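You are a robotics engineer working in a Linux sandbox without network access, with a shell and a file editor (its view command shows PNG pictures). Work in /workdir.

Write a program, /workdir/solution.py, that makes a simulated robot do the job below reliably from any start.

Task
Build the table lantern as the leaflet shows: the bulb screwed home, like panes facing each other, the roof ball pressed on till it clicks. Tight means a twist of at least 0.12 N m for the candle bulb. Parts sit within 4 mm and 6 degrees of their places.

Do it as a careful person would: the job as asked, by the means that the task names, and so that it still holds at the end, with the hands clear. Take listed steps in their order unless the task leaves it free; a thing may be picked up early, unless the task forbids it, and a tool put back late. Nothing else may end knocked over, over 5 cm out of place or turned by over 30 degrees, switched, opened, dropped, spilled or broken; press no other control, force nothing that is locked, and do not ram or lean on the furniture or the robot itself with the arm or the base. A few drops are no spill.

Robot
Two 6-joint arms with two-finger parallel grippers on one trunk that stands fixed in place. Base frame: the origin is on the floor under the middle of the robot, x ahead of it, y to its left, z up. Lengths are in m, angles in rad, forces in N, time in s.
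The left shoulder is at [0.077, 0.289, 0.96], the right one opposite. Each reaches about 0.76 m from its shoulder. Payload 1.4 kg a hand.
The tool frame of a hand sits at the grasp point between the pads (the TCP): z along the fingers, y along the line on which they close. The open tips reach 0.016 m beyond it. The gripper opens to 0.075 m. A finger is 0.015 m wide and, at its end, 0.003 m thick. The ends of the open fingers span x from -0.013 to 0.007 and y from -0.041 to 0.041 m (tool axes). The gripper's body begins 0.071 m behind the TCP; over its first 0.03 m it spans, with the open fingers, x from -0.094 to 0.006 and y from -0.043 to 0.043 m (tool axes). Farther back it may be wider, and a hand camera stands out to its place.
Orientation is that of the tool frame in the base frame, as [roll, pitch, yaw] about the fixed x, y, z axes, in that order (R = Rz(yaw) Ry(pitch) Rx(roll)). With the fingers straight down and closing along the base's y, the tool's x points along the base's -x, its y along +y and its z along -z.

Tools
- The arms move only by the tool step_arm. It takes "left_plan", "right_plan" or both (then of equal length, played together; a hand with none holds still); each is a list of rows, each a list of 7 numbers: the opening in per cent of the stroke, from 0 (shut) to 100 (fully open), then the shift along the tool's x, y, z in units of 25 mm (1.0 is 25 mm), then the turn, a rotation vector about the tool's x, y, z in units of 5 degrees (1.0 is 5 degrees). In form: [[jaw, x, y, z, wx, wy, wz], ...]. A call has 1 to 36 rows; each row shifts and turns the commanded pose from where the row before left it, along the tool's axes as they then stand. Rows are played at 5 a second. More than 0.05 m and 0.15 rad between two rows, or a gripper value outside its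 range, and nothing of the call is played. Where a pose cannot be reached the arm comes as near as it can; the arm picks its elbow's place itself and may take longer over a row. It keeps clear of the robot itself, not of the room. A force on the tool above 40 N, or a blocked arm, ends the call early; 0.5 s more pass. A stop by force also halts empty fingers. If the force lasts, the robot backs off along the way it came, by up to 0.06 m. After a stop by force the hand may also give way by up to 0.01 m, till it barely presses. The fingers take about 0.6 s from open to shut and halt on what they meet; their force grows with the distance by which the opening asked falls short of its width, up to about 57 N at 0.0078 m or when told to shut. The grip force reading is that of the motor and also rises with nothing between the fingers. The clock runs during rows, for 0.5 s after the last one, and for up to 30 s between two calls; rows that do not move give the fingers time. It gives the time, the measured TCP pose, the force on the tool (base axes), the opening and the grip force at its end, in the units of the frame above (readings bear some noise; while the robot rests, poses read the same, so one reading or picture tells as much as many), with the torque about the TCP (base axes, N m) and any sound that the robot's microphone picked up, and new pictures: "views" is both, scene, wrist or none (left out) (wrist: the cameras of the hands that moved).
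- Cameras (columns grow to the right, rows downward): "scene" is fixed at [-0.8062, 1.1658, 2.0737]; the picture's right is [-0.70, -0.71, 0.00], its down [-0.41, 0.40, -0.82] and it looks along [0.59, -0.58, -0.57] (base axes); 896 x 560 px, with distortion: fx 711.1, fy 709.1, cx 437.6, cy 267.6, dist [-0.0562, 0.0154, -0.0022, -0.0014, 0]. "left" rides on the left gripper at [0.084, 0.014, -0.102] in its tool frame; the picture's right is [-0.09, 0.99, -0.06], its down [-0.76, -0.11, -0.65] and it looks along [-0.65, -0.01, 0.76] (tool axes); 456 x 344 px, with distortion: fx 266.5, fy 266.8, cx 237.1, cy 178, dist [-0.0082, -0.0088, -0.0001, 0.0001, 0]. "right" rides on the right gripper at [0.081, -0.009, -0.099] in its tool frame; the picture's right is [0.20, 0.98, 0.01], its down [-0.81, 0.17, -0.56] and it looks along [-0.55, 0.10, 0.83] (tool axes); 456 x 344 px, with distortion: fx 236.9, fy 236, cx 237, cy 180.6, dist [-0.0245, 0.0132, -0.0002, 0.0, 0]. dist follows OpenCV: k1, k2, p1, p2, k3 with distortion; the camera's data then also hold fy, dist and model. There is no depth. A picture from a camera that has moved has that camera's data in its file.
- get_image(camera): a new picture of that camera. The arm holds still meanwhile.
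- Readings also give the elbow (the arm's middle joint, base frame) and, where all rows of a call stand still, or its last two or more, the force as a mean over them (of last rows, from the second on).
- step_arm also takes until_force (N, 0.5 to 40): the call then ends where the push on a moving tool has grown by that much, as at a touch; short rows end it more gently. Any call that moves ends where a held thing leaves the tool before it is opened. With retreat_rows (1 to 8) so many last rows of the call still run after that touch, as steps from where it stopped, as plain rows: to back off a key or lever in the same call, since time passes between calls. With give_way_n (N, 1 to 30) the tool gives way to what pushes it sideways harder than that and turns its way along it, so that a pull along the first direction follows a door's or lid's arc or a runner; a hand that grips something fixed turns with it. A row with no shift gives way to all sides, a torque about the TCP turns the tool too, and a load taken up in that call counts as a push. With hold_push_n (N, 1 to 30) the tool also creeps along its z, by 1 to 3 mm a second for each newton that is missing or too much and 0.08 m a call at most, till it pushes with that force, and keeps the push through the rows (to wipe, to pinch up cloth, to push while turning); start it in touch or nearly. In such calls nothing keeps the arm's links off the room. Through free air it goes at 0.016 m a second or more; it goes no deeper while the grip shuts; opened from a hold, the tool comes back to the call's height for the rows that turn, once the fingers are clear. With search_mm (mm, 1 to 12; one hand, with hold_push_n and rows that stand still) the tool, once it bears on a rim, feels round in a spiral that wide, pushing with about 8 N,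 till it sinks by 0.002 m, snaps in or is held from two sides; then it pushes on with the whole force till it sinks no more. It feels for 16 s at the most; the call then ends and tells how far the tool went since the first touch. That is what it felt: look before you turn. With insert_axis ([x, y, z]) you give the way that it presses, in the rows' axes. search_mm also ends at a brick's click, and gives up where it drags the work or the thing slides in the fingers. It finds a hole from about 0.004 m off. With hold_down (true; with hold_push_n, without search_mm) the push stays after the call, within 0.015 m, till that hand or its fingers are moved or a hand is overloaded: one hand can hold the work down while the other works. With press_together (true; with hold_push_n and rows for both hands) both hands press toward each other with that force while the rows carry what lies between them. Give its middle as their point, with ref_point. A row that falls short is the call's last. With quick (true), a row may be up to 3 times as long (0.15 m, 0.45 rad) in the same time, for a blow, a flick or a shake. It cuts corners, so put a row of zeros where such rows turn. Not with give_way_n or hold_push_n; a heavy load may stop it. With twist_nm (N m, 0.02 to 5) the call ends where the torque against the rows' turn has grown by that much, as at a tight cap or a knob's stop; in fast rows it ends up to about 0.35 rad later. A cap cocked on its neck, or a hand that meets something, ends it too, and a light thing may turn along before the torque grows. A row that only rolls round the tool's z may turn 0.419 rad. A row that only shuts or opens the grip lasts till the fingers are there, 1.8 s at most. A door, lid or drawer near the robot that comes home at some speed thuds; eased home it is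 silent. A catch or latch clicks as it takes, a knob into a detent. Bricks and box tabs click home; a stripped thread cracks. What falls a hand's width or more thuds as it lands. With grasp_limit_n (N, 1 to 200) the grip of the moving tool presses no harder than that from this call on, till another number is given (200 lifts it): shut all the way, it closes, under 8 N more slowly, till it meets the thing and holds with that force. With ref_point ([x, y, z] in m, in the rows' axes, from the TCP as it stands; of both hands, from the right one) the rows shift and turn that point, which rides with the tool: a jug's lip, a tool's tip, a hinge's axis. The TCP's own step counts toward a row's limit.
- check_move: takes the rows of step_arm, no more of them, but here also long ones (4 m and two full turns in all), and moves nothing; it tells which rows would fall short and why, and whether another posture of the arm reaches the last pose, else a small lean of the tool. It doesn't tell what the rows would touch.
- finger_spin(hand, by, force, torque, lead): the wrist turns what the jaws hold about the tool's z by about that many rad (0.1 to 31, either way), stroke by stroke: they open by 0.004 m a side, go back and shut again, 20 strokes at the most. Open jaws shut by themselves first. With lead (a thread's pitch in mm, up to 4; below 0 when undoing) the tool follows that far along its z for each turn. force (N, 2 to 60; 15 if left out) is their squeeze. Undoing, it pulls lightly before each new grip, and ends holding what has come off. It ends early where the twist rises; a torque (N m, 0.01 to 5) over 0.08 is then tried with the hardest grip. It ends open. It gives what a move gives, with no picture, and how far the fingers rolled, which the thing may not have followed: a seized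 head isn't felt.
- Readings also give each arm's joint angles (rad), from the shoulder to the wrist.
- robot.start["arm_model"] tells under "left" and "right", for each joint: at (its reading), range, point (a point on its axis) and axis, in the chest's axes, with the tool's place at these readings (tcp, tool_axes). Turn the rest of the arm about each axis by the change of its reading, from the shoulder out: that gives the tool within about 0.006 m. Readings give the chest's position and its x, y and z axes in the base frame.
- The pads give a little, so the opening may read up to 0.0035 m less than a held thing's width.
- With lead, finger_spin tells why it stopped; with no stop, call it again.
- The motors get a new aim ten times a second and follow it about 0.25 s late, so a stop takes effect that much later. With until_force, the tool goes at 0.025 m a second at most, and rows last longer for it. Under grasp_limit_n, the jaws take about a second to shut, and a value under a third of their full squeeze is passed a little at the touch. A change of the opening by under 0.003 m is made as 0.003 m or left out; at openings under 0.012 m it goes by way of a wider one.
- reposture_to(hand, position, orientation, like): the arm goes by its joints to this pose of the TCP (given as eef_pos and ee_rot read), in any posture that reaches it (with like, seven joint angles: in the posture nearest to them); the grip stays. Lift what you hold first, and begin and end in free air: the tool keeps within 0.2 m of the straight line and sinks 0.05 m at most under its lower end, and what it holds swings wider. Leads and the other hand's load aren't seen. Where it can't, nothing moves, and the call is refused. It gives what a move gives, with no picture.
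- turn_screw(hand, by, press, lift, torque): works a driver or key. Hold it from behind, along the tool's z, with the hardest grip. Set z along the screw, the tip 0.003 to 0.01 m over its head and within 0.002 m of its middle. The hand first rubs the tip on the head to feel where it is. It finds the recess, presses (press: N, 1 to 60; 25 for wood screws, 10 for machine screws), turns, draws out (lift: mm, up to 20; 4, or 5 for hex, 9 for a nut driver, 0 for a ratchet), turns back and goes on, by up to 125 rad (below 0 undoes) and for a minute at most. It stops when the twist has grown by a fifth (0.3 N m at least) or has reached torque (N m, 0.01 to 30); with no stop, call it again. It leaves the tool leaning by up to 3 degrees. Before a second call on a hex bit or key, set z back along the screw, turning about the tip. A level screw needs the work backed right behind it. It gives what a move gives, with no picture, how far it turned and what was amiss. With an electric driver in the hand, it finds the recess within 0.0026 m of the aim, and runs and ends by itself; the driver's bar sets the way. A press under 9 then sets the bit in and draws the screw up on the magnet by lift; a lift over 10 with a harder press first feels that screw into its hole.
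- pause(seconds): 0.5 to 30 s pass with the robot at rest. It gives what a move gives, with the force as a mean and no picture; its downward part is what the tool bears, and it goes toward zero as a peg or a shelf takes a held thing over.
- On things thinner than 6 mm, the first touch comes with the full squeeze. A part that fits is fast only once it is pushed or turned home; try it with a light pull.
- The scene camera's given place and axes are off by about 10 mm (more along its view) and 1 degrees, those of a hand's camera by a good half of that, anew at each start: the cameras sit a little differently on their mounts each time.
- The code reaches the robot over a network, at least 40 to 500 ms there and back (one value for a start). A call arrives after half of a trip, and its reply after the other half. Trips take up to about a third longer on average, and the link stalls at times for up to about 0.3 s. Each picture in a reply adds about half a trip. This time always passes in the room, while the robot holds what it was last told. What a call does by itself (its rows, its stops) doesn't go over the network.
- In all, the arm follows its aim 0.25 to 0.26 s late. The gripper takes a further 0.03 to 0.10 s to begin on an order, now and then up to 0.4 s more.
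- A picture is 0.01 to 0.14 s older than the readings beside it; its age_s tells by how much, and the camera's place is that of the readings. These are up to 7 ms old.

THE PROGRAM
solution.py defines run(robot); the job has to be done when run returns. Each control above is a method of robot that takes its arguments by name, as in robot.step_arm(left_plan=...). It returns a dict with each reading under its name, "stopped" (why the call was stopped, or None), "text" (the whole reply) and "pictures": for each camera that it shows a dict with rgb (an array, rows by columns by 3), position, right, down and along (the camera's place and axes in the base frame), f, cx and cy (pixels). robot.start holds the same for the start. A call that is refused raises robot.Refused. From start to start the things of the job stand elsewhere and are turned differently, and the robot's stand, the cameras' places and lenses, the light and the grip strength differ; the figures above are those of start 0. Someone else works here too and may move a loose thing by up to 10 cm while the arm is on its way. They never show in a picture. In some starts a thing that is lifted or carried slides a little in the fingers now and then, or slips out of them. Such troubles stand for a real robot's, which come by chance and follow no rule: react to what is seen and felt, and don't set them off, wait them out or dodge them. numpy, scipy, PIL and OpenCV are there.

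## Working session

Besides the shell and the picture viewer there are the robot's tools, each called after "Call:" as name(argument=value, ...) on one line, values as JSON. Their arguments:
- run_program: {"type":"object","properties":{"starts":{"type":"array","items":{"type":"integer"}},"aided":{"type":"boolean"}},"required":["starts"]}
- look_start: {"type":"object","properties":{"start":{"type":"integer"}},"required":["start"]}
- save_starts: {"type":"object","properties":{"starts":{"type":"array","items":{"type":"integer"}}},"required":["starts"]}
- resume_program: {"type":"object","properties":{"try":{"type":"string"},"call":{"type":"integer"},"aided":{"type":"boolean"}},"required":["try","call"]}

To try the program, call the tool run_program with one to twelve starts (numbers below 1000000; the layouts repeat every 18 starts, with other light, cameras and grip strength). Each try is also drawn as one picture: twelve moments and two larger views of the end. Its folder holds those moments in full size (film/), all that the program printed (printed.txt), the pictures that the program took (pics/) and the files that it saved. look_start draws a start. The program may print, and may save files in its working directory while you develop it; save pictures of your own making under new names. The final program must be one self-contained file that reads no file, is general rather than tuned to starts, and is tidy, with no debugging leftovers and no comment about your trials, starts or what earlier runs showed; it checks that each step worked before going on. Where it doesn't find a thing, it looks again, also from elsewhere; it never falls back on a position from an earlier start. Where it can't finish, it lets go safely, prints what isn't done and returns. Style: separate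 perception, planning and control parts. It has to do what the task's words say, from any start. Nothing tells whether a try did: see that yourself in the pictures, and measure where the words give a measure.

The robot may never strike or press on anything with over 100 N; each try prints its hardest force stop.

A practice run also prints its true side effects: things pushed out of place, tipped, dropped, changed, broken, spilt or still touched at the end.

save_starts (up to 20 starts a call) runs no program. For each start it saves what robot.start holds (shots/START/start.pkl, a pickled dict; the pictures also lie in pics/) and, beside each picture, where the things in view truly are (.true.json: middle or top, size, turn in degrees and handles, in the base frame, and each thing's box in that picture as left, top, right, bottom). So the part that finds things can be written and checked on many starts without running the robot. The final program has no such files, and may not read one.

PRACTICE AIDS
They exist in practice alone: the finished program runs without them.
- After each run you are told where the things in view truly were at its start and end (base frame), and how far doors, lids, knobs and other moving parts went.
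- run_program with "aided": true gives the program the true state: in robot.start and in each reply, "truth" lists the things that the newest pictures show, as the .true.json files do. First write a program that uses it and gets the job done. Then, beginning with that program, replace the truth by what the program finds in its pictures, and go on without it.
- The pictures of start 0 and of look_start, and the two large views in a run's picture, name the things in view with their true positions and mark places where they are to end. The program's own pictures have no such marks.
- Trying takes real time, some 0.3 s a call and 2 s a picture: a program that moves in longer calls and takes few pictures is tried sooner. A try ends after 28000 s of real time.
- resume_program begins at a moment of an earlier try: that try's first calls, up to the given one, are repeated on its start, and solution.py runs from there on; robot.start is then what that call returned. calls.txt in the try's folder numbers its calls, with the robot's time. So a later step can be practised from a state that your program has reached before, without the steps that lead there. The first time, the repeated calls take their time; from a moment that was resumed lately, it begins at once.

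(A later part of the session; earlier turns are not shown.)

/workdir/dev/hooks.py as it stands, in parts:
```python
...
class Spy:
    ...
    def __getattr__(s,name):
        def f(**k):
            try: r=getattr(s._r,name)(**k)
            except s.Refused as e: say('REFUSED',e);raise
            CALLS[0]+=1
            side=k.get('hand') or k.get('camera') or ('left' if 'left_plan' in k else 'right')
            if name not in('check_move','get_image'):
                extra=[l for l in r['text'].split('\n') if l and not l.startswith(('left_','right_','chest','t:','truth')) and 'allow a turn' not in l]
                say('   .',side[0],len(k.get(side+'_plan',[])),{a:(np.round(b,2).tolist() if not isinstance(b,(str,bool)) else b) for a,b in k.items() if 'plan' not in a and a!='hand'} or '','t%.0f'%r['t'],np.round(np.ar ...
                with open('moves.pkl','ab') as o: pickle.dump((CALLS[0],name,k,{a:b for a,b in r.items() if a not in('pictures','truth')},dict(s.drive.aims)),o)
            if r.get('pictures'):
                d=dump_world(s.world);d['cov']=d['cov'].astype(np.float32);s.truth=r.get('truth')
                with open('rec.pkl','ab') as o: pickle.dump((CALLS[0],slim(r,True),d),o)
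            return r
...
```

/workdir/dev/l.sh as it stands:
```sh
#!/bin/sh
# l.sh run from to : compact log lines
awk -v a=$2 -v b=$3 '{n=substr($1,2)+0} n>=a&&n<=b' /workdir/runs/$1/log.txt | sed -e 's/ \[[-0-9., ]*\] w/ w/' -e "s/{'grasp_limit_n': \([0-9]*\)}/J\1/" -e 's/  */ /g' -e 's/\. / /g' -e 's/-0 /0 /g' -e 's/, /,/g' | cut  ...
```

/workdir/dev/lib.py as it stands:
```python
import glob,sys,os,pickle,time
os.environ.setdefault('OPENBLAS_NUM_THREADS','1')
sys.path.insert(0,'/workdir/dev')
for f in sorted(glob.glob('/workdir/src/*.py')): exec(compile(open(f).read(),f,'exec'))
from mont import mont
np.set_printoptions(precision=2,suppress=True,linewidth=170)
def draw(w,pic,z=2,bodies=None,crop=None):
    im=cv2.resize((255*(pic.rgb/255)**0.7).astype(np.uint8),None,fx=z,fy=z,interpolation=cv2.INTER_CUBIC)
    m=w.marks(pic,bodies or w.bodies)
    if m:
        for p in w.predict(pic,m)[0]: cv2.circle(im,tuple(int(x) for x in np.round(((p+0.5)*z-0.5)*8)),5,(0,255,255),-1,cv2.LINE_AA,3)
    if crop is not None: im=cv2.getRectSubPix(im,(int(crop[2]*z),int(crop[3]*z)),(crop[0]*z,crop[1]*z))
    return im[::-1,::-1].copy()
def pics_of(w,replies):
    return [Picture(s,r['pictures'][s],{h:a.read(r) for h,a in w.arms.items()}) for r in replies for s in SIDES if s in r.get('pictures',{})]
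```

```bash
cd /workdir && python dev/sum.py 029 27 32 35 33 19
```

```text
start19 |0@0 |1@24 frR25 >pl plR1 >ta frR30 >ta |2@87 buL1 >plx1 buR1 |3@174 poL14 LOST:plinth@178 >pl {194: something has been moved where post is to go} >plx1 LOST:post rack@220 |4@221 poL6 >plx1 |5@260 poL7 >plx1 |6@291 poR15 >plx2 |7@330 paR23 >plx1 |8@359 paR30 >plx4 |9@400 paR30 >plx1 |10@432 paR30 <446: stops so far: 1, the hardest at 45 N !!stopped in row 5 (right hand): > <447: stops so far: 1, the hardest at 45 N> <448: stops so far: 1, the hardest at 45 N> <449: stops so far: 1, the hardest at 45 N> <450: stops so far: 1, the hardest at 45 N> <451: stops so far: 1, the hardest at 45 N> >pl <453: stops so far: 1, the hardest at 45 N> <454: stops so far: 1, the hardest at 45 N> <456: stops so far: 1, the hardest at 45 N> <458: stops so far: 1, the hardest at 45 N> <461: stops so far: 1, the hardest at 45 N>x1 <462: stops so far: 1, the hardest at 45 N> <463: stops so far: 1, the hardest at 45 N> <464: stops so far: 1, the hardest at 45 N> <465: stops so far: 1, the hardest at 45 N> <466: stops so far: 1, the hardest at 45 N> <467: stops so far: 1, the hardest at 45 N> |11@469 frR20 <470: stops so far: 1, the hardest at 45 N> <471: stops so far: 1, the hardest at 45 N> <472: stops so far: 1, the hardest at 45 N> <474: stops so far: 1, the hardest at 45 N> <475: stops so far: 1, the hardest at 45 N> <476: stops so far: 1, the hardest at 45 N> <477: stops so far: 1, the hardest at 45 N> <478: stops so far: 1, the hardest at 45 N> <480: stops so far: 1, the hardest at 45 N> <481: stops so far: 1, the hardest at 45 N> <482: stops so far: 1, the hardest at 45 N> <483: stops so far: 1, the hardest at 45 N> <484: stops so far: 1, the hardest at 45 N> <485: stops so far: 1, the hardest at 45 N>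 <486: stops so far: 1, the hardest at 45 N> <487: stops so far: 1, the hardest at 45 N> <488: stops so far: 1, the hardest at 45 N> <489: stops so far: 1, the hardest at 45 N> >pl <491: stops so far: 1, the hardest at 45 N> <492: stops so far: 1, the hardest at 45 N> <494: stops so far: 1, the hardest at 45 N> <495: stops so far: 1, the hardest at 45 N> <497: stops so far: 1, the hardest at 45 N> <500: stops so far: 1, the hardest at 45 N>x1 <501: stops so far: 1, the hardest at 45 N> <502: stops so far: 1, the hardest at 45 N> <503: stops so far: 1, the hardest at 45 N> <504: stops so far: 1, the hardest at 45 N> |12@506 roR15 <507: stops so far: 1, the hardest at 45 N> <508: stops so far: 1, the hardest at 45 N> <509: stops so far: 1, the hardest at 45 N> <510: stops so far: 1, the hardest at 45 N> <512: stops so far: 1, the hardest at 45 N> <513: stops so far: 1, the hardest at 45 N> <514: stops so far: 1, the hardest at 45 N> <516: stops so far: 1, the hardest at 45 N> <517: stops so far: 1, the hardest at 45 N> <518: stops so far: 1, the hardest at 45 N> <519: stops so far: 1, the hardest at 45 N> <520: stops so far: 1, the hardest at 45 N> <521: stops so far: 1, the hardest at 45 N> <522: stops so far: 1, the hardest at 45 N> <523: stops so far: 1, the hardest at 45 N> >pl <525: stops so far: 1, the hardest at 45 N> <526: stops so far: 1, the hardest at 45 N> <528: stops so far: 1, the hardest at 45 N> <529: stops so far: 1, the hardest at 45 N> <531: stops so far: 1, the hardest at 45 N> <534: stops so far: 1, the hardest at 45 N>x1 <535: stops so far: 1, the hardest at 45 N> <536: stops so far: 1, the hardest at 45 N> <537: stops so far: 1, the hardest at 45 N> <538: stops so far: 1, the hardest at 45 N> |13@540 <541: stops so far: 1, the hardest at 45 N> <542: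 stops so far: 1, the hardest at 45 N> <543: stops so far: 1, the hardest at 45 N> LOST:ball@544 <545: stops so far: 1, the hardest at 45 N> <547: stops so far: 1, the hardest at 45 N> baL22 <549: stops so far: 1, the hardest at 45 N> <551: stops so far: 1, the hardest at 45 N> <552: stops so far: 1, the hardest at 45 N> <554: stops so far: 1, the hardest at 45 N> <555: stops so far: 1, the hardest at 45 N> <556: stops so far: 1, the hardest at 45 N> <557: stops so far: 1, the hardest at 45 N> <558: stops so far: 1, the hardest at 45 N> <559: stops so far: 1, the hardest at 45 N> <560: stops so far: 1, the hardest at 45 N> >ro <562: stops so far: 1, the hardest at 45 N> <563: stops so far: 1, the hardest at 45 N> <565: stops so far: 1, the hardest at 45 N> <566: stops so far: 1, the hardest at 45 N> <568: stops so far: 1, the hardest at 45 N> <571: stops so far: 1, the hardest at 45 N>x1 <572: stops so far: 1, the hardest at 45 N> <573: stops so far: 1, the hardest at 45 N> <574: stops so far: 1, the hardest at 45 N> <575: stops so far: 1, the hardest at 45 N> <576: stops so far: 1, the hardest at 45 N> baR8 <579: stops so far: 1, the hardest at 45 N> <580: stops so far: 1, the hardest at 45 N> <581: stops so far: 1, the hardest at 45 N> <582: stops so far: 1, the hardest at 45 N> <584: stops so far: 1, the hardest at 45 N> <585: stops so far: 1, the hardest at 45 N> <587: stops so far: 1, the hardest at 45 N> <588: stops so far: 1, the hardest at 45 N> <589: stops so far: 1, the hardest at 45 N> <590: stops so far: 1, the hardest at 45 N> <591: heard: snap !!stops so far: 1, the hardest at 45 N> <592: stops so far: 1, the hardest at 45 N> <593: stops so far: 1, the hardest at 45 N> <594: stops so far: 1, the hardest at 45 N> |14@595 <596: stops so far: 1, the hardest at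 45 N> <597: stops so far: 1, the hardest at 45 N> END@597
start27 |0@0 |1@24 frL35 >pl plR30 LOST:frame@60 >ta {68: plinth does not sit where it should} LOST:plinth@72 plL0 >ta frR35 >ta |2@122 buL1 >plx1 buL1 |3@222 poL22 >plx3 |4@260 poL22 >plx1 |5@290 poL37 >plx1 poL1 |6@341 poR67 >plx3 poL7 |7@398 paL23 >plx1 |8@428 paR30 >plx1 |9@456 paR30 >plx1 |10@485 paL38 >plx6 |11@542 frR24 >plx1 |12@572 roR35 >plx2 |13@602 LOST:ball@606 baR2 >ta LOST:ball@641 baR31 >rox4 <680: heard: thud> {683: ball does not sit where it should} baR75 {698: jaws shut to 5.2 mm on ball} LOST:ball@702 baR74 {723: jaws shut to 5.2 mm on ball} LOST:ball@728 baR53 {744: jaws shut to 5.2 mm on ball} LOST:ball@748 baR24 >ta LOST:ball@787 baR11 >ro {840: ball does not go in} >ro {875: ball does not go in} >ro {909: ball does not go in} |14@910 >ta END@923
start32 |0@0 |1@23 frR25 >pl plL10 >ta frR30 >ta |2@91 buL0 >plx1 buL1 |3@181 poL7 >plx3 |4@219 poL7 >plx1 |5@248 poL6 >plx1 |6@278 poL15 >plx1 |7@307 paR23 >plx1 |8@337 paR30 >plx1 {365: pane does not go all way down} >plx1 |9@383 paR23 >pl {433: pane does not go in} >plx4 |10@463 paR30 <476: stops so far: 1, the hardest at 40 N !!stopped in row 4 (right hand): > <477: stops so far: 1, the hardest at 40 N> <478: stops so far: 1, the hardest at 40 N> <479: stops so far: 1, the hardest at 40 N> <480: stops so far: 1, the hardest at 40 N> <481: stops so far: 1, the hardest at 40 N> >pa <483: stops so far: 1, the hardest at 40 N> <485: stops so far: 1, the hardest at 40 N> <486: stops so far: 1, the hardest at 40 N> <488: stops so far: 1, the hardest at 40 N> <491: stops so far: 1, the hardest at 40 N> <492: stops so far: 1, the hardest at 40 N> <495: stops so far: 1, the hardest at 40 N>x2 <496: stops so far: 1, the hardest at 40 N> <497: stops so far: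 1, the hardest at 40 N> <498: stops so far: 1, the hardest at 40 N> <499: stops so far: 1, the hardest at 40 N> paR32 <502: stops so far: 1, the hardest at 40 N> <503: stops so far: 1, the hardest at 40 N> <504: stops so far: 1, the hardest at 40 N> <506: stops so far: 1, the hardest at 40 N> <507: stops so far: 1, the hardest at 40 N> <508: stops so far: 1, the hardest at 40 N> <509: stops so far: 1, the hardest at 40 N> <510: stops so far: 1, the hardest at 40 N> <512: stops so far: 1, the hardest at 40 N> <513: stops so far: 1, the hardest at 40 N> <514: stops so far: 1, the hardest at 40 N> <515: stops so far: 1, the hardest at 40 N> <516: stops so far: 1, the hardest at 40 N> <517: stops so far: 1, the hardest at 40 N> <518: stops so far: 1, the hardest at 40 N> <519: stops so far: 1, the hardest at 40 N> <520: stops so far: 1, the hardest at 40 N> >pl <522: stops so far: 1, the hardest at 40 N> <523: stops so far: 1, the hardest at 40 N> <525: stops so far: 1, the hardest at 40 N> <527: stops so far: 1, the hardest at 40 N> <530: stops so far: 1, the hardest at 40 N>x1 <531: stops so far: 1, the hardest at 40 N> <532: stops so far: 1, the hardest at 40 N> <533: stops so far: 1, the hardest at 40 N> <534: stops so far: 1, the hardest at 40 N> <535: stops so far: 1, the hardest at 40 N> <536: stops so far: 1, the hardest at 40 N> <537: stops so far: 1, the hardest at 40 N> <538: stops so far: 1, the hardest at 40 N> |11@540 frL30 <541: stops so far: 1, the hardest at 40 N> <542: stops so far: 1, the hardest at 40 N> <543: stops so far: 1, the hardest at 40 N> <545: stops so far: 1, the hardest at 40 N> <546: stops so far: 1, the hardest at 40 N> <548: stops so far: 1, the hardest at 40 N> <549: stops so far: 1, the hardest at 40 N> <550: stops so far: 1, the hardest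 at 40 N> <551: stops so far: 1, the hardest at 40 N> <552: stops so far: 1, the hardest at 40 N> <553: stops so far: 1, the hardest at 40 N> <554: stops so far: 1, the hardest at 40 N> >pl <556: stops so far: 1, the hardest at 40 N> <557: stops so far: 1, the hardest at 40 N> <559: stops so far: 1, the hardest at 40 N> <561: stops so far: 1, the hardest at 40 N> <564: stops so far: 1, the hardest at 40 N>x1 <565: stops so far: 1, the hardest at 40 N> <566: stops so far: 1, the hardest at 40 N> <567: stops so far: 1, the hardest at 40 N> <568: stops so far: 1, the hardest at 40 N> |12@570 roR20 <571: stops so far: 1, the hardest at 40 N> <572: stops so far: 1, the hardest at 40 N> <574: stops so far: 1, the hardest at 40 N> <575: stops so far: 1, the hardest at 40 N> <576: stops so far: 1, the hardest at 40 N> <578: stops so far: 1, the hardest at 40 N> <579: stops so far: 1, the hardest at 40 N> <580: stops so far: 1, the hardest at 40 N> <581: stops so far: 1, the hardest at 40 N> <582: stops so far: 1, the hardest at 40 N> <583: stops so far: 1, the hardest at 40 N> <584: stops so far: 1, the hardest at 40 N> <585: stops so far: 1, the hardest at 40 N> >pl <587: stops so far: 1, the hardest at 40 N> <588: stops so far: 1, the hardest at 40 N> <590: stops so far: 1, the hardest at 40 N> <591: stops so far: 1, the hardest at 40 N> <593: stops so far: 1, the hardest at 40 N> <596: stops so far: 1, the hardest at 40 N>x1 <597: stops so far: 1, the hardest at 40 N> <598: stops so far: 1, the hardest at 40 N> <599: stops so far: 1, the hardest at 40 N> <600: stops so far: 1, the hardest at 40 N> |13@602 <603: stops so far: 1, the hardest at 40 N> <604: stops so far: 1, the hardest at 40 N> <605: stops so far: 1, the hardest at 40 N> <606: stops so far: 1, the hardest at 40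 N> LOST:ball@607 <608: stops so far: 1, the hardest at 40 N> <609: stops so far: 1, the hardest at 40 N> <611: stops so far: 1, the hardest at 40 N> baR26 <613: stops so far: 1, the hardest at 40 N> <615: stops so far: 1, the hardest at 40 N> <616: stops so far: 1, the hardest at 40 N> <617: stops so far: 1, the hardest at 40 N> <618: stops so far: 1, the hardest at 40 N> <619: stops so far: 1, the hardest at 40 N> <621: stops so far: 1, the hardest at 40 N> <622: stops so far: 1, the hardest at 40 N> <623: stops so far: 1, the hardest at 40 N> <624: stops so far: 1, the hardest at 40 N> <625: stops so far: 1, the hardest at 40 N> <626: stops so far: 1, the hardest at 40 N> <627: stops so far: 1, the hardest at 40 N> <628: stops so far: 1, the hardest at 40 N> <629: stops so far: 1, the hardest at 40 N> <630: stops so far: 1, the hardest at 40 N> >ro <632: stops so far: 1, the hardest at 40 N> <633: stops so far: 1, the hardest at 40 N> <635: stops so far: 1, the hardest at 40 N> <636: stops so far: 1, the hardest at 40 N> <638: stops so far: 1, the hardest at 40 N> <641: stops so far: 1, the hardest at 40 N> <642: stops so far: 1, the hardest at 40 N> <645: stops so far: 1, the hardest at 40 N> <646: stops so far: 1, the hardest at 40 N> <649: stops so far: 1, the hardest at 40 N> <650: stops so far: 1, the hardest at 40 N> <653: stops so far: 1, the hardest at 40 N> <654: stops so far: 1, the hardest at 40 N> <657: stops so far: 1, the hardest at 40 N> <658: stops so far: 1, the hardest at 40 N> <661: stops so far: 1, the hardest at 40 N> <662: stops so far: 1, the hardest at 40 N> <665: stops so far: 1, the hardest at 40 N> {665: ball does not go in} <666: stops so far: 1, the hardest at 40 N> >ro <667: stops so far: 1, the hardest at 40 N> <668: stops so far: 1, the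 hardest at 40 N> <669: stops so far: 1, the hardest at 40 N> <671: stops so far: 1, the hardest at 40 N> <672: stops so far: 1, the hardest at 40 N> <674: stops so far: 1, the hardest at 40 N> <677: stops so far: 1, the hardest at 40 N> <678: stops so far: 1, the hardest at 40 N> <681: stops so far: 1, the hardest at 40 N> <682: stops so far: 1, the hardest at 40 N> <685: stops so far: 1, the hardest at 40 N> <686: stops so far: 1, the hardest at 40 N> <689: stops so far: 1, the hardest at 40 N> <690: stops so far: 1, the hardest at 40 N> <693: stops so far: 1, the hardest at 40 N> <694: stops so far: 1, the hardest at 40 N> <697: stops so far: 1, the hardest at 40 N> <698: stops so far: 1, the hardest at 40 N> <701: stops so far: 1, the hardest at 40 N> {701: ball does not go in} <702: stops so far: 1, the hardest at 40 N> >ro <703: stops so far: 1, the hardest at 40 N> <704: stops so far: 1, the hardest at 40 N> <705: stops so far: 1, the hardest at 40 N> <707: stops so far: 1, the hardest at 40 N> <709: stops so far: 1, the hardest at 40 N> <712: stops so far: 1, the hardest at 40 N> <713: stops so far: 1, the hardest at 40 N> <716: stops so far: 1, the hardest at 40 N> <717: stops so far: 1, the hardest at 40 N> <720: stops so far: 1, the hardest at 40 N> <721: stops so far: 1, the hardest at 40 N> <724: stops so far: 1, the hardest at 40 N> <725: stops so far: 1, the hardest at 40 N> <728: stops so far: 1, the hardest at 40 N> <729: stops so far: 1, the hardest at 40 N> <732: stops so far: 1, the hardest at 40 N> <733: stops so far: 1, the hardest at 40 N> <736: stops so far: 1, the hardest at 40 N> {736: ball does not go in} <737: stops so far: 1, the hardest at 40 N> >ro <738: stops so far: 1, the hardest at 40 N> <739: stops so far: 1, the hardest at 40 N> <741: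 stops so far: 1, the hardest at 40 N> <742: stops so far: 1, the hardest at 40 N> <744: stops so far: 1, the hardest at 40 N> <747: stops so far: 1, the hardest at 40 N> <748: stops so far: 1, the hardest at 40 N> <751: stops so far: 1, the hardest at 40 N> <752: stops so far: 1, the hardest at 40 N> <755: stops so far: 1, the hardest at 40 N> <756: stops so far: 1, the hardest at 40 N> <759: stops so far: 1, the hardest at 40 N> <760: stops so far: 1, the hardest at 40 N> <763: stops so far: 1, the hardest at 40 N> <764: stops so far: 1, the hardest at 40 N> <767: stops so far: 1, the hardest at 40 N> <768: stops so far: 1, the hardest at 40 N> <771: stops so far: 1, the hardest at 40 N> {771: ball does not go in} <772: stops so far: 1, the hardest at 40 N> >ro <773: stops so far: 1, the hardest at 40 N> <774: stops so far: 1, the hardest at 40 N> <775: stops so far: 1, the hardest at 40 N> <777: stops so far: 1, the hardest at 40 N> <778: stops so far: 1, the hardest at 40 N> <780: stops so far: 1, the hardest at 40 N> <783: stops so far: 1, the hardest at 40 N> <784: stops so far: 1, the hardest at 40 N> <787: stops so far: 1, the hardest at 40 N> <788: stops so far: 1, the hardest at 40 N> <791: stops so far: 1, the hardest at 40 N> <792: stops so far: 1, the hardest at 40 N> <795: stops so far: 1, the hardest at 40 N> <796: stops so far: 1, the hardest at 40 N> <799: stops so far: 1, the hardest at 40 N> <800: stops so far: 1, the hardest at 40 N> <803: stops so far: 1, the hardest at 40 N> <804: stops so far: 1, the hardest at 40 N> <807: stops so far: 1, the hardest at 40 N> {807: ball does not go in} <808: stops so far: 1, the hardest at 40 N> >ro <809: stops so far: 1, the hardest at 40 N> <810: stops so far: 1, the hardest at 40 N> <811: stops so far: 1, the hardest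 at 40 N> <813: stops so far: 1, the hardest at 40 N> <815: stops so far: 1, the hardest at 40 N> <818: stops so far: 1, the hardest at 40 N> <819: stops so far: 1, the hardest at 40 N> <822: stops so far: 1, the hardest at 40 N> <823: stops so far: 1, the hardest at 40 N> <826: stops so far: 1, the hardest at 40 N> <827: stops so far: 1, the hardest at 40 N> <830: stops so far: 1, the hardest at 40 N>x4 <831: stops so far: 1, the hardest at 40 N> <832: stops so far: 1, the hardest at 40 N> <833: stops so far: 1, the hardest at 40 N> <834: heard: thud, thud !!stops so far: 1, the hardest at 40 N> <835: stops so far: 1, the hardest at 40 N> {837: ball does not sit where it should} <838: stops so far: 1, the hardest at 40 N> <839: stops so far: 1, the hardest at 40 N> LOST:ball@840 <841: stops so far: 1, the hardest at 40 N> <842: stops so far: 1, the hardest at 40 N> <844: stops so far: 1, the hardest at 40 N> baL26 <846: stops so far: 1, the hardest at 40 N> <847: stops so far: 1, the hardest at 40 N> {848: ball is no longer where it was} |14@848 <849: stops so far: 1, the hardest at 40 N> <850: stops so far: 1, the hardest at 40 N> END@850
start33 |0@0 |1@23 frR30 >pl plR20 >ta <53: stopped in row 6 (right hand): the held thing left the tool; the comma> {53: right arm was stopped on its way: stopped in} {54: plinth slipped out of fingers} LOST:plinth@59 plR20 >ta frR35 >ta |2@115 buL1 <123: left hand out of reach, approached as far as the arm can: row 7 (row 7> <125: left hand out of reach, approached as far as the arm can: row 4 (row 4> >plx1 buR1 {151: right arm cannot get to its goal} buR1 {151: right arm cannot get to its goal} buR1 {151: right arm cannot get to its goal} buR1 {151: right arm cannot get to its goal} buR1 {151: right arm cannot get to its goal} buL1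 |3@227 poL15 >plx1 |4@254 poL7 >plx1 |5@284 poL7 >plx1 |6@314 poL15 >plx1 |7@347 paR30 >plx1 |8@379 paR30 >plx1 |9@412 paR30 >plx1 |10@440 paR37 >plx3 |11@479 frL30 >plx1 |12@513 roR20 >pl <524: stopped in row 18 (right hand): the held thing left the tool; the comm> {524: right arm was stopped on its way: stopped in} {525: roof slipped out of fingers} LOST:roof@527 roR15 >plx1 {563: roof does not sit where it should} roL20 >plx3 |13@599 LOST:ball@604 baR31 >rox2 {647: ball does not sit where it should} baR59 >rox5 baL1 <709: heard: snap> |14@713 END@715
start35 |0@0 |1@23 frL30 >pl plL30 >ta LOST:frame@63 frL35 LOST:plinth@71 {71: frame is no longer where it was} frL35 >ta |2@99 buL0 >plx2 buL1 |3@197 poL15 >plx1 |4@232 poL22 >plx2 |5@267 poL30 >plx4 poL1 |6@329 poL45 >pox1 poL15 >plx1 |7@388 paL23 >plx4 |8@432 paL38 {441: left arm is at end of its reach} paR22 {441: there is no free way for left arm} paR30 {441: there is no free way for left arm} paR8 {441: there is no free way for left arm} paR15 {441: there is no free way for left arm} paR8 {441: there is no free way for left arm} paR5 {441: there is no free way for left arm} |14@441 {441: there is no free way for left arm} {441: there is no free way for left arm} {441: there is no free way for left arm} {441: there is no free way for left arm} {441: there is no free way for left arm} {441: there is no free way for left arm} {441: there is no free way for left arm} END@441
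```

```bash
cd /workdir/dev && sed -i "s/and 'allow a turn' not in l\]/and 'allow a turn' not in l and 'stops so far' not in l]/" hooks.py && sed -i 's/ *!!stops so far: [0-9]*, the hardest at [0-9]* N//' ../runs/029_*/log.txt && W=250 ./l.sh 029_start19 438 450; W=200 ./l.sh 029_start32 471 479; W=200 ./l.sh 029_start35 432 441 | head -16
```

```text
[438]  r 5 t1248 [ 490.4 -317.1 873.9] [6.0,-0.9,1.8] w21.2 0.2
[439]  r 5 t1250 [ 489.7 -317.5 874.2] [2.2,-0.7,-0.4] w21.2 0.7
[440]  r 5 t1252 [ 489.4 -317.8 875.3] [4.3,-1.0,-0.4] w21.2 0.1
[441]  r 7 t1254 [ 490.7 -312.2 870.4] [-5.0,-6.9,22.5] w20.8 0.1
[442] look r scen 0.81/673 pane 0.85/90 d[ 0.2 0.6 0 2.1 -0.2 0.1]
[443]  r 6 t1257 [ 492.9 -311.3 872.3] [-9.1,-8.2,19.6] w20.8 0.1
[444]  r 6 t1259 [ 493.5 -310.5 871.2] [-7.3,-10.3,26.8] w20.4 0.1
[445]  r 6 t1261 [ 491.3 -309.4 865 ] [-5.8,-12.1,34.0] w20.0 0.1
[446]  r 6 t1263 [ 483.4 -311 872.9] [-0.4,0.7,2.7] w21.2 0.1 !!stopped in row 5 (right hand): the force on the tool passed its limit at 45 N (the readings are from after the stop); the commanded pose is now the measured one
[446] grasp err [ -1.4 21.1 -45.6 -0.9 4.8 3.5] TRUTH [0.498,-0.294,0.8] est-true [-2 12 -4.] yaw -97.0 tilt 5
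[447]  r 3 J200 t1265 [ 492 -311 871.2] [-2.5,1.4,1.6] w1.2 60.0
[448]  r 5 t1267 [ 497.8 -310.4 871.3] [1.4,-0.1,3.5] w1.6 60.3
[449]  r 6 t1269 [ 502.3 -310.8 889.2] [-1.4,0.0,-2.1] w1.6 59.5
[450]  r 6 t1271 [ 500.9 -310.3 895 ] [2.0,0.5,-2.0] w1.6 59.6
[471]  r 7 t1289 [ 461.8 -224.4 875.3] [-3.3,-7.9,21.5] w20.6 0.1
[472] look r scen 0.74/487 pane 0.70/69 d[-0.1 0 0.2 -1.3 0 0.4]
[473]  r 6 t1292 [ 464.6 -221.1 876.4] [-7.2,-8.8,18.8] w20.6 0.0
[474]  r 6 t1294 [ 464.8 -219.9 874.5] [-7.6,-10.8,26.2] w20.3 0.0
[475]  r 6 t1296 [ 463.1 -219.3 869.2] [-6.6,-12.2,32.6] w20.3 0.2
[476]  r 6 t1297 [ 458.5 -223.1 876.4] [0.6,0.5,3.0] w21.0 0.1 !!stopped in row 4 (right hand): the force on the tool passed its limit at 40 N (the readings are from after the stop); the commanded pos
[476] grasp err [ -0.5 16.5 -44 -0.2 4.5 3.3] TRUTH [0.472,-0.202,0.805] est-true [-5 -8 -7.] yaw -88.0 tilt 5
[477]  r 3 J200 t1299 [ 464.3 -220.3 876.8] [-0.1,0.2,2.8] w1.0 60.2
[478]  r 5 t1301 [ 467.5 -219 876.6] [-1.7,0.3,2.3] w1.4 60.0
[479]  r 6 t1303 [ 468.5 -218.5 894.6] [0.7,0.4,-2.2] w1.4 60.1
[432] look r scen 0.81/247 pane 0.60/31 d[0.2 0 0.4 0 0.1 0 ]
[432] SITS pane True [ 0.1 0.3 -0.1 0 -0.1 0 ] TRUTH [0.409,0.117,0.825] est-true [-5 -5 -2.] yaw 152.0 tilt 0
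[432] STEP 8 amber pane 2 cpu 61
[432] REACH pane left cost 1.8 [ 0 0 93.8 -170.4 0 57.9] tilt 38 w 3.1
[433]  r 21 t1171 [ 421.1 -207.5 1006.6] [-5.2,-1.3,-3.2] w4.6 0.1
[434]  r 20 t1176 [ 349.6 -399.6 1037.9] [-1.8,0.6,-2.7] w4.6 0.0
[435]  l 24 t1181 [442 9 925.3] [-5.9,4.6,-2.4] w21.1 0.0
[436]  l 24 t1187 [445.3 -68.9 878.2] [-3.3,1.6,1.1] w21.1 0.1
[437] look l scen 0.76/321 pane 0.68/74 d[ 0.1 0.1 0 0 0 0 ]
[438]  l 5 t1189 [440.9 -67.2 873.7] [4.9,-2.6,-0.3] w21.1 0.0
[439]  l 5 t1191 [442.9 -69.5 881.9] [-4.5,2.6,-0.5] w21.1 0.1
[440]  l 7 t1193 [423.6 -96.3 833.2] [-5.0,4.0,0.3] w21.1 0.2
[441] look l scen 0.75/279 pane 0.96/70 d[ 0.1 0.4 -0.3 1.3 0.4 0.3]
[441] SETBACK the left arm is at the end of its reach
[441] REACH pane right cost 1.3 [ 0 0 106.2 0 157.5 0 ] tilt 22 w 3.1
[441] SETBACK there is no free way for the left arm
```

```bash
cd /workdir/dev && W=200 ./l.sh 029_start19 432 437 | tail -7; python show.py 029_start19 2 0.6 436 442 2>&1 | tail -1; cp a.png b.png;  W=200 ./l.sh 029_start32 463 470 | tail -8
```

```text
[432] STEP 10 green pane 2 cpu 75
[432] REACH pane right cost 0.5 [ 0 0 91.9 0 150 0 ] tilt 30 w 3.0
[433]  l 24 t1230 [ 354.1 397.1 1038.9] [-3.0,-1.6,-2.7] w4.8 0.0
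[434]  r 32 t1237 [ 411.4 -164.5 949.1] [-3.4,-1.7,-1.2] w21.2 0.1
[435]  r 31 t1244 [ 489 -316.9 875 ] [0.0,0.6,2.0] w21.2 0.0
[436] look r scen 0.87/667 pane 0.95/85 d[0 0 0 0 0 -0.]
[437]  r 5 t1247 [ 490.7 -317 873.8] [4.5,-0.6,2.5] w21.2 0.2
[463] REACH pane right cost 0.5 [ 0 0 88.7 -173.9 0 46.6] tilt 30 w 2.9
[464]  l 28 t1269 [ 326.5 399.9 1038.7] [0.0,-0.8,-1.4] w3.5 0.2
[465]  r 24 t1275 [ 386.3 -106.6 954.9] [-8.0,-1.3,-3.0] w21.0 0.1
[466]  r 24 t1281 [ 456.4 -231.9 880.1] [0.1,-0.3,1.6] w21.0 0.1
[467] look r scen 0.86/459 pane 0.96/51 d[ 0 0 0 0 0 -0.]
[468]  r 5 t1283 [ 459.3 -231.2 879.2] [1.8,1.0,0.4] w21.0 0.1
[469]  r 5 t1285 [ 461.4 -229.3 880.1] [1.9,-1.0,-0.7] w21.0 0.0
[470]  r 5 t1287 [ 462.1 -230.6 880.4] [6.5,0.0,-0.5] w21.0 0.0
```

View /workdir/dev/b.png

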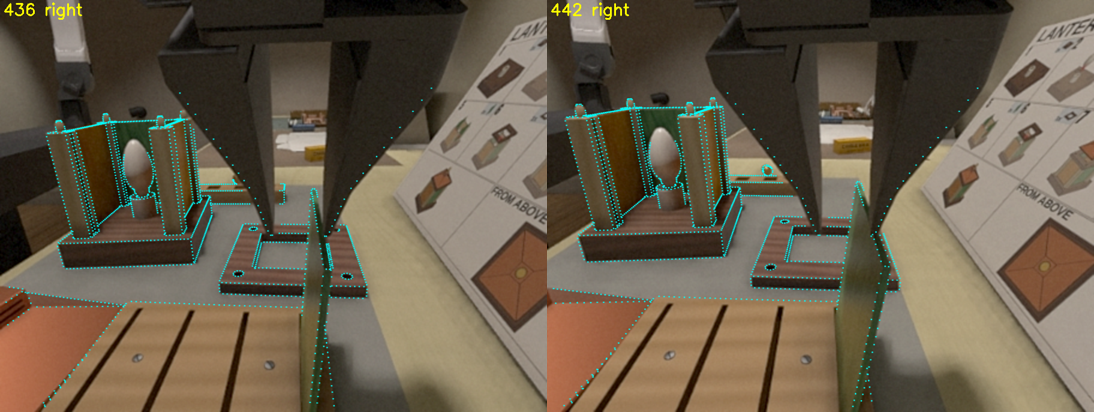

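```bash
cd /workdir/dev && python sum.py 029 | sed 's/ |0.*|13/ |13/' | cut -c1-200 | grep -v "start3[05]"; W=170 ./l.sh 029_start32 611 652 | grep -v "POKE"; cat zoom.py
```

```text
start19 |13@540 LOST:ball@544 baL22 >rox1 baR8 <591: heard: snap> |14@595 END@597
start21 |13@535 LOST:ball@538 baR31 >rox1 baR16 <585: heard: snap> |14@589 END@591
start25 |13@571 LOST:ball@576 baR17 >rox1 baR9 <625: heard: snap> |14@629 END@631
start27 |13@602 LOST:ball@606 baR2 >ta LOST:ball@641 baR31 >rox4 <680: heard: thud> {683: ball does not sit where it should} baR75 {698: jaws shut to 5.2 mm on ball} LOST:ball@702 baR74 {723: jaws shu
start28 |13@604 LOST:ball@608 baR21 >rox1 baL5 <654: heard: snap> |14@658 END@660
start29 |13@614 LOST:ball@618 baL4 >ta LOST:ball@644 baL2 >rox2 baR2 <689: heard: snap> |14@693 END@695
start31 |13@500 LOST:ball@505 baR3 >ta LOST:ball@530 baR17 >rox5 baR6 <588: heard: snap> |14@592 END@594
start32 |13@602 LOST:ball@607 baR26 >ro {665: ball does not go in} >ro {701: ball does not go in} >ro {736: ball does not go in} >ro {771: ball does not go in} >ro {807: ball does not go in} >rox4 <83
start33 |13@599 LOST:ball@604 baR31 >rox2 {647: ball does not sit where it should} baR59 >rox5 baL1 <709: heard: snap> |14@713 END@715
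start34 |13@518 LOST:ball@523 baR6 >ta LOST:ball@552 baR22 >rox3 baR3 <602: heard: snap> |14@606 END@608
[611]  r 19 t1629 [540.7 -77.1 785.6] [7.1,3.4,0.0] w3.5 0.1
[612] look r scen 0.96/107 LOST:ball
[612] choose ball 0.39 0.38 0.41 0.38 0.37 0.46 0.33 0.34 0.53 0.41 0.30 0.35 0.37 -> 25.6 [575.1 -94.9 741.4 86 51.9 -93.3]
[612] REACH ball right cost 1.9 [-10.5 0 25.4 155.9 0 90 ] tilt 26 w 19.4
[613]  r 36 t1639 [ 553.7 -113.7 783 ] [0.8,0.0,1.9] w37.4 0.1
[614] look r scen 0.61/161 ball 0.61/23 d[ 0 0 0 0.3 0 0 ]
[615]  r 6 t1642 [ 555.5 -117.6 782.7] [-0.7,0.4,0.1] w37.4 0.1
[616]  r 6 t1644 [ 556.4 -118.3 784.1] [2.1,1.6,-0.6] w37.4 0.1
[617]  r 5 t1646 [ 556.4 -117.4 785.9] [6.3,2.3,-2.0] w37.4 0.1
[618]  r 5 t1647 [ 556 -118 788.4] [2.7,1.4,-2.3] w37.4 0.1
[619]  r 5 t1649 [ 560.3 -108.6 762.2] [-8.3,-3.7,4.3] w37.4 0.0
[620] look r scen 0.67/125 ball 0.66/25 d[0 0 -0.1 0.5 0 0 ]
[621]  r 5 t1652 [ 560.5 -108.3 762.4] [3.2,-0.8,4.9] w37.4 0.1
[622]  r 5 t1653 [ 560.5 -108.1 762.4] [2.6,-0.4,5.3] w37.4 0.0
[623]  r 5 t1655 [568.5 -98.1 762.6] [-3.5,-1.7,3.2] w37.4 0.1
[624]  r 5 t1657 [ 567.9 -101.9 762.8] [-4.5,-0.3,0.3] w37.4 0.0
[624] grasp err [-0.9 -1.6 4.5 0.4 -0.5 -0.6] TRUTH [0.576,-0.093,0.753] est-true [ -8 -14 -11.] yaw -43.0 tilt 85
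[625]  r 3 J200 t1659 [ 565.4 -102.7 762.6] [-5.0,-1.4,0.9] w16.4 59.8
[626]  r 5 t1660 [ 566.3 -101.2 762 ] [-6.0,-1.2,3.5] w16.4 59.7
[627]  r 6 t1662 [ 565.5 -100.3 762.8] [-5.1,-1.9,1.0] w16.4 59.7
[628]  r 6 t1665 [ 566.5 -102.2 763.5] [7.7,2.3,-1.9] w16.4 59.5
[629]  r 6 t1667 [ 563.1 -100.8 765.7] [7.3,2.0,-2.4] w16.4 59.8
[630]  r 6 t1669 [ 561.9 -103.5 768.8] [5.9,2.2,-2.0] w16.4 59.7
[631] look r scen 0.85/125 ball 0.84/9 d[-0.6 -0.1 -0.1 -0.2 2.2 0.1]
[631] in hand [-0.4 0 -3.5 0 -2.1 -0.3]
[631] PLACE ball on roof [325.4 20.3 942.1 1.2 0.7 112.4]
[632]  r 33 t1677 [ 492.5 -53.9 1009 ] [6.7,0.4,2.4] w16.4 60.2
[633]  r 33 t1684 [ 324.9 18.2 1013.5] [-0.4,-1.0,2.2] w16.4 59.2
[634] look r scen 0.80/113 ball 0.84/9 d[ 0.1 0.3 0 0.5 -0.2 0.2]
[634] in hand [-0.5 0 -3.5 0.3 -1.9 0.1]
[635]  l 23 t1690 [ 352.8 245.4 1016.8] [3.7,-0.4,3.4] w4.9 0.0
[636]  l 23 t1696 [ 291 88.4 1015.5] [1.0,-0.1,1.0] w4.9 0.0
[637] look l scen 0.84/144 ball 0.52/20 d[ 0.3 -0.1 -2.1 -0.4 0.6 0 ]
[638]  r 12 t1700 [325.6 18.7 990.3] [-4.7,-0.6,-0.6] w16.4 60.1
[639] look r scen 0.90/158 ball 0.74/8 d[ 0.4 0.3 -0.5 0.5 -0.6 0.4]
[640] look l scen 0.85/146 ball 0.56/20 d[ 0 -0.1 0 -0.3 0.1 0 ]
[641]  r 15 t1705 [327.1 20.8 987.6] [-5.1,-0.7,1.0] w16.4 60.1
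[642]  r 12 t1708 [326.6 18.9 992.4] [-4.6,-1.5,-0.3] w16.4 60.1
[643] look r scen 0.94/163 ball 0.80/8 d[ 0.2 0 0.1 -0.1 -0.1 0.1]
[644] look l scen 0.86/146 ball 0.64/21 d[-1.5 0.5 -0.1 0.9 4.6 0 ]
[645]  r 15 t1713 [328.1 19.9 986.5] [-5.5,0.4,1.0] w16.4 60.1
[646]  r 12 t1716 [326.3 18 992.5] [-4.3,0.9,-0.5] w16.4 60.1
[647] look r scen 0.89/130 ball 0.80/10 d[ 0.9 -0.4 0.1 0.8 -1.6 -0.9]
[648] look l scen 0.83/146 ball 0.51/19 d[ 0 0 -0.2 -0.2 0.3 0.1]
[649]  r 15 t1721 [327.7 17.4 986.6] [-4.7,-0.1,1.0] w16.4 60.3
[650]  r 12 t1724 [328.1 17.9 992.8] [-3.8,-0.7,0.6] w16.4 60.6
[651] look r scen 0.91/144 ball 0.76/9 d[ 0.3 0.2 0 0.5 -0.8 -0.3]
[652] look l scen 0.85/146 ball 0.58/18 d[ 0 -0.1 0 -0.1 0.1 -0.2]
"""python zoom.py run kind width cols calls...: crops around a body"""
from show import *
R=records(sys.argv[1]);ims=[];W=float(sys.argv[3])
for c in sys.argv[5:]:
    w,p,r=(at if c[-1]=='b' else after_at)(R,int(c.rstrip('rb')))
    b=next((b for b in w.all(sys.argv[2]) if w.holder(b)),w.one(sys.argv[2]));b.lost=False
    px=p.project(apply(invert(w.view_of(p))@w.pose(b),[np.concatenate(b.shape.corners).mean(0)*w.scale]))[0]
    im=draw(w,p,400/W,bodies=[w.table] if c[-1]=='r' else w.placed(),crop=[*px,W,W]);cv2.putText(im,c+' '+p.side,(5,20),0,0.6,(255,255,0),2);ims.append(im)
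mont(ims,'/workdir/dev/a.png',int(sys.argv[4]),1,rot=False)
```

```bash
cd /workdir/dev && python zoom.py 029_start32 ball 80 4 620 631 640 640r 651 651r 652 806r
```

```text
(no output)
```

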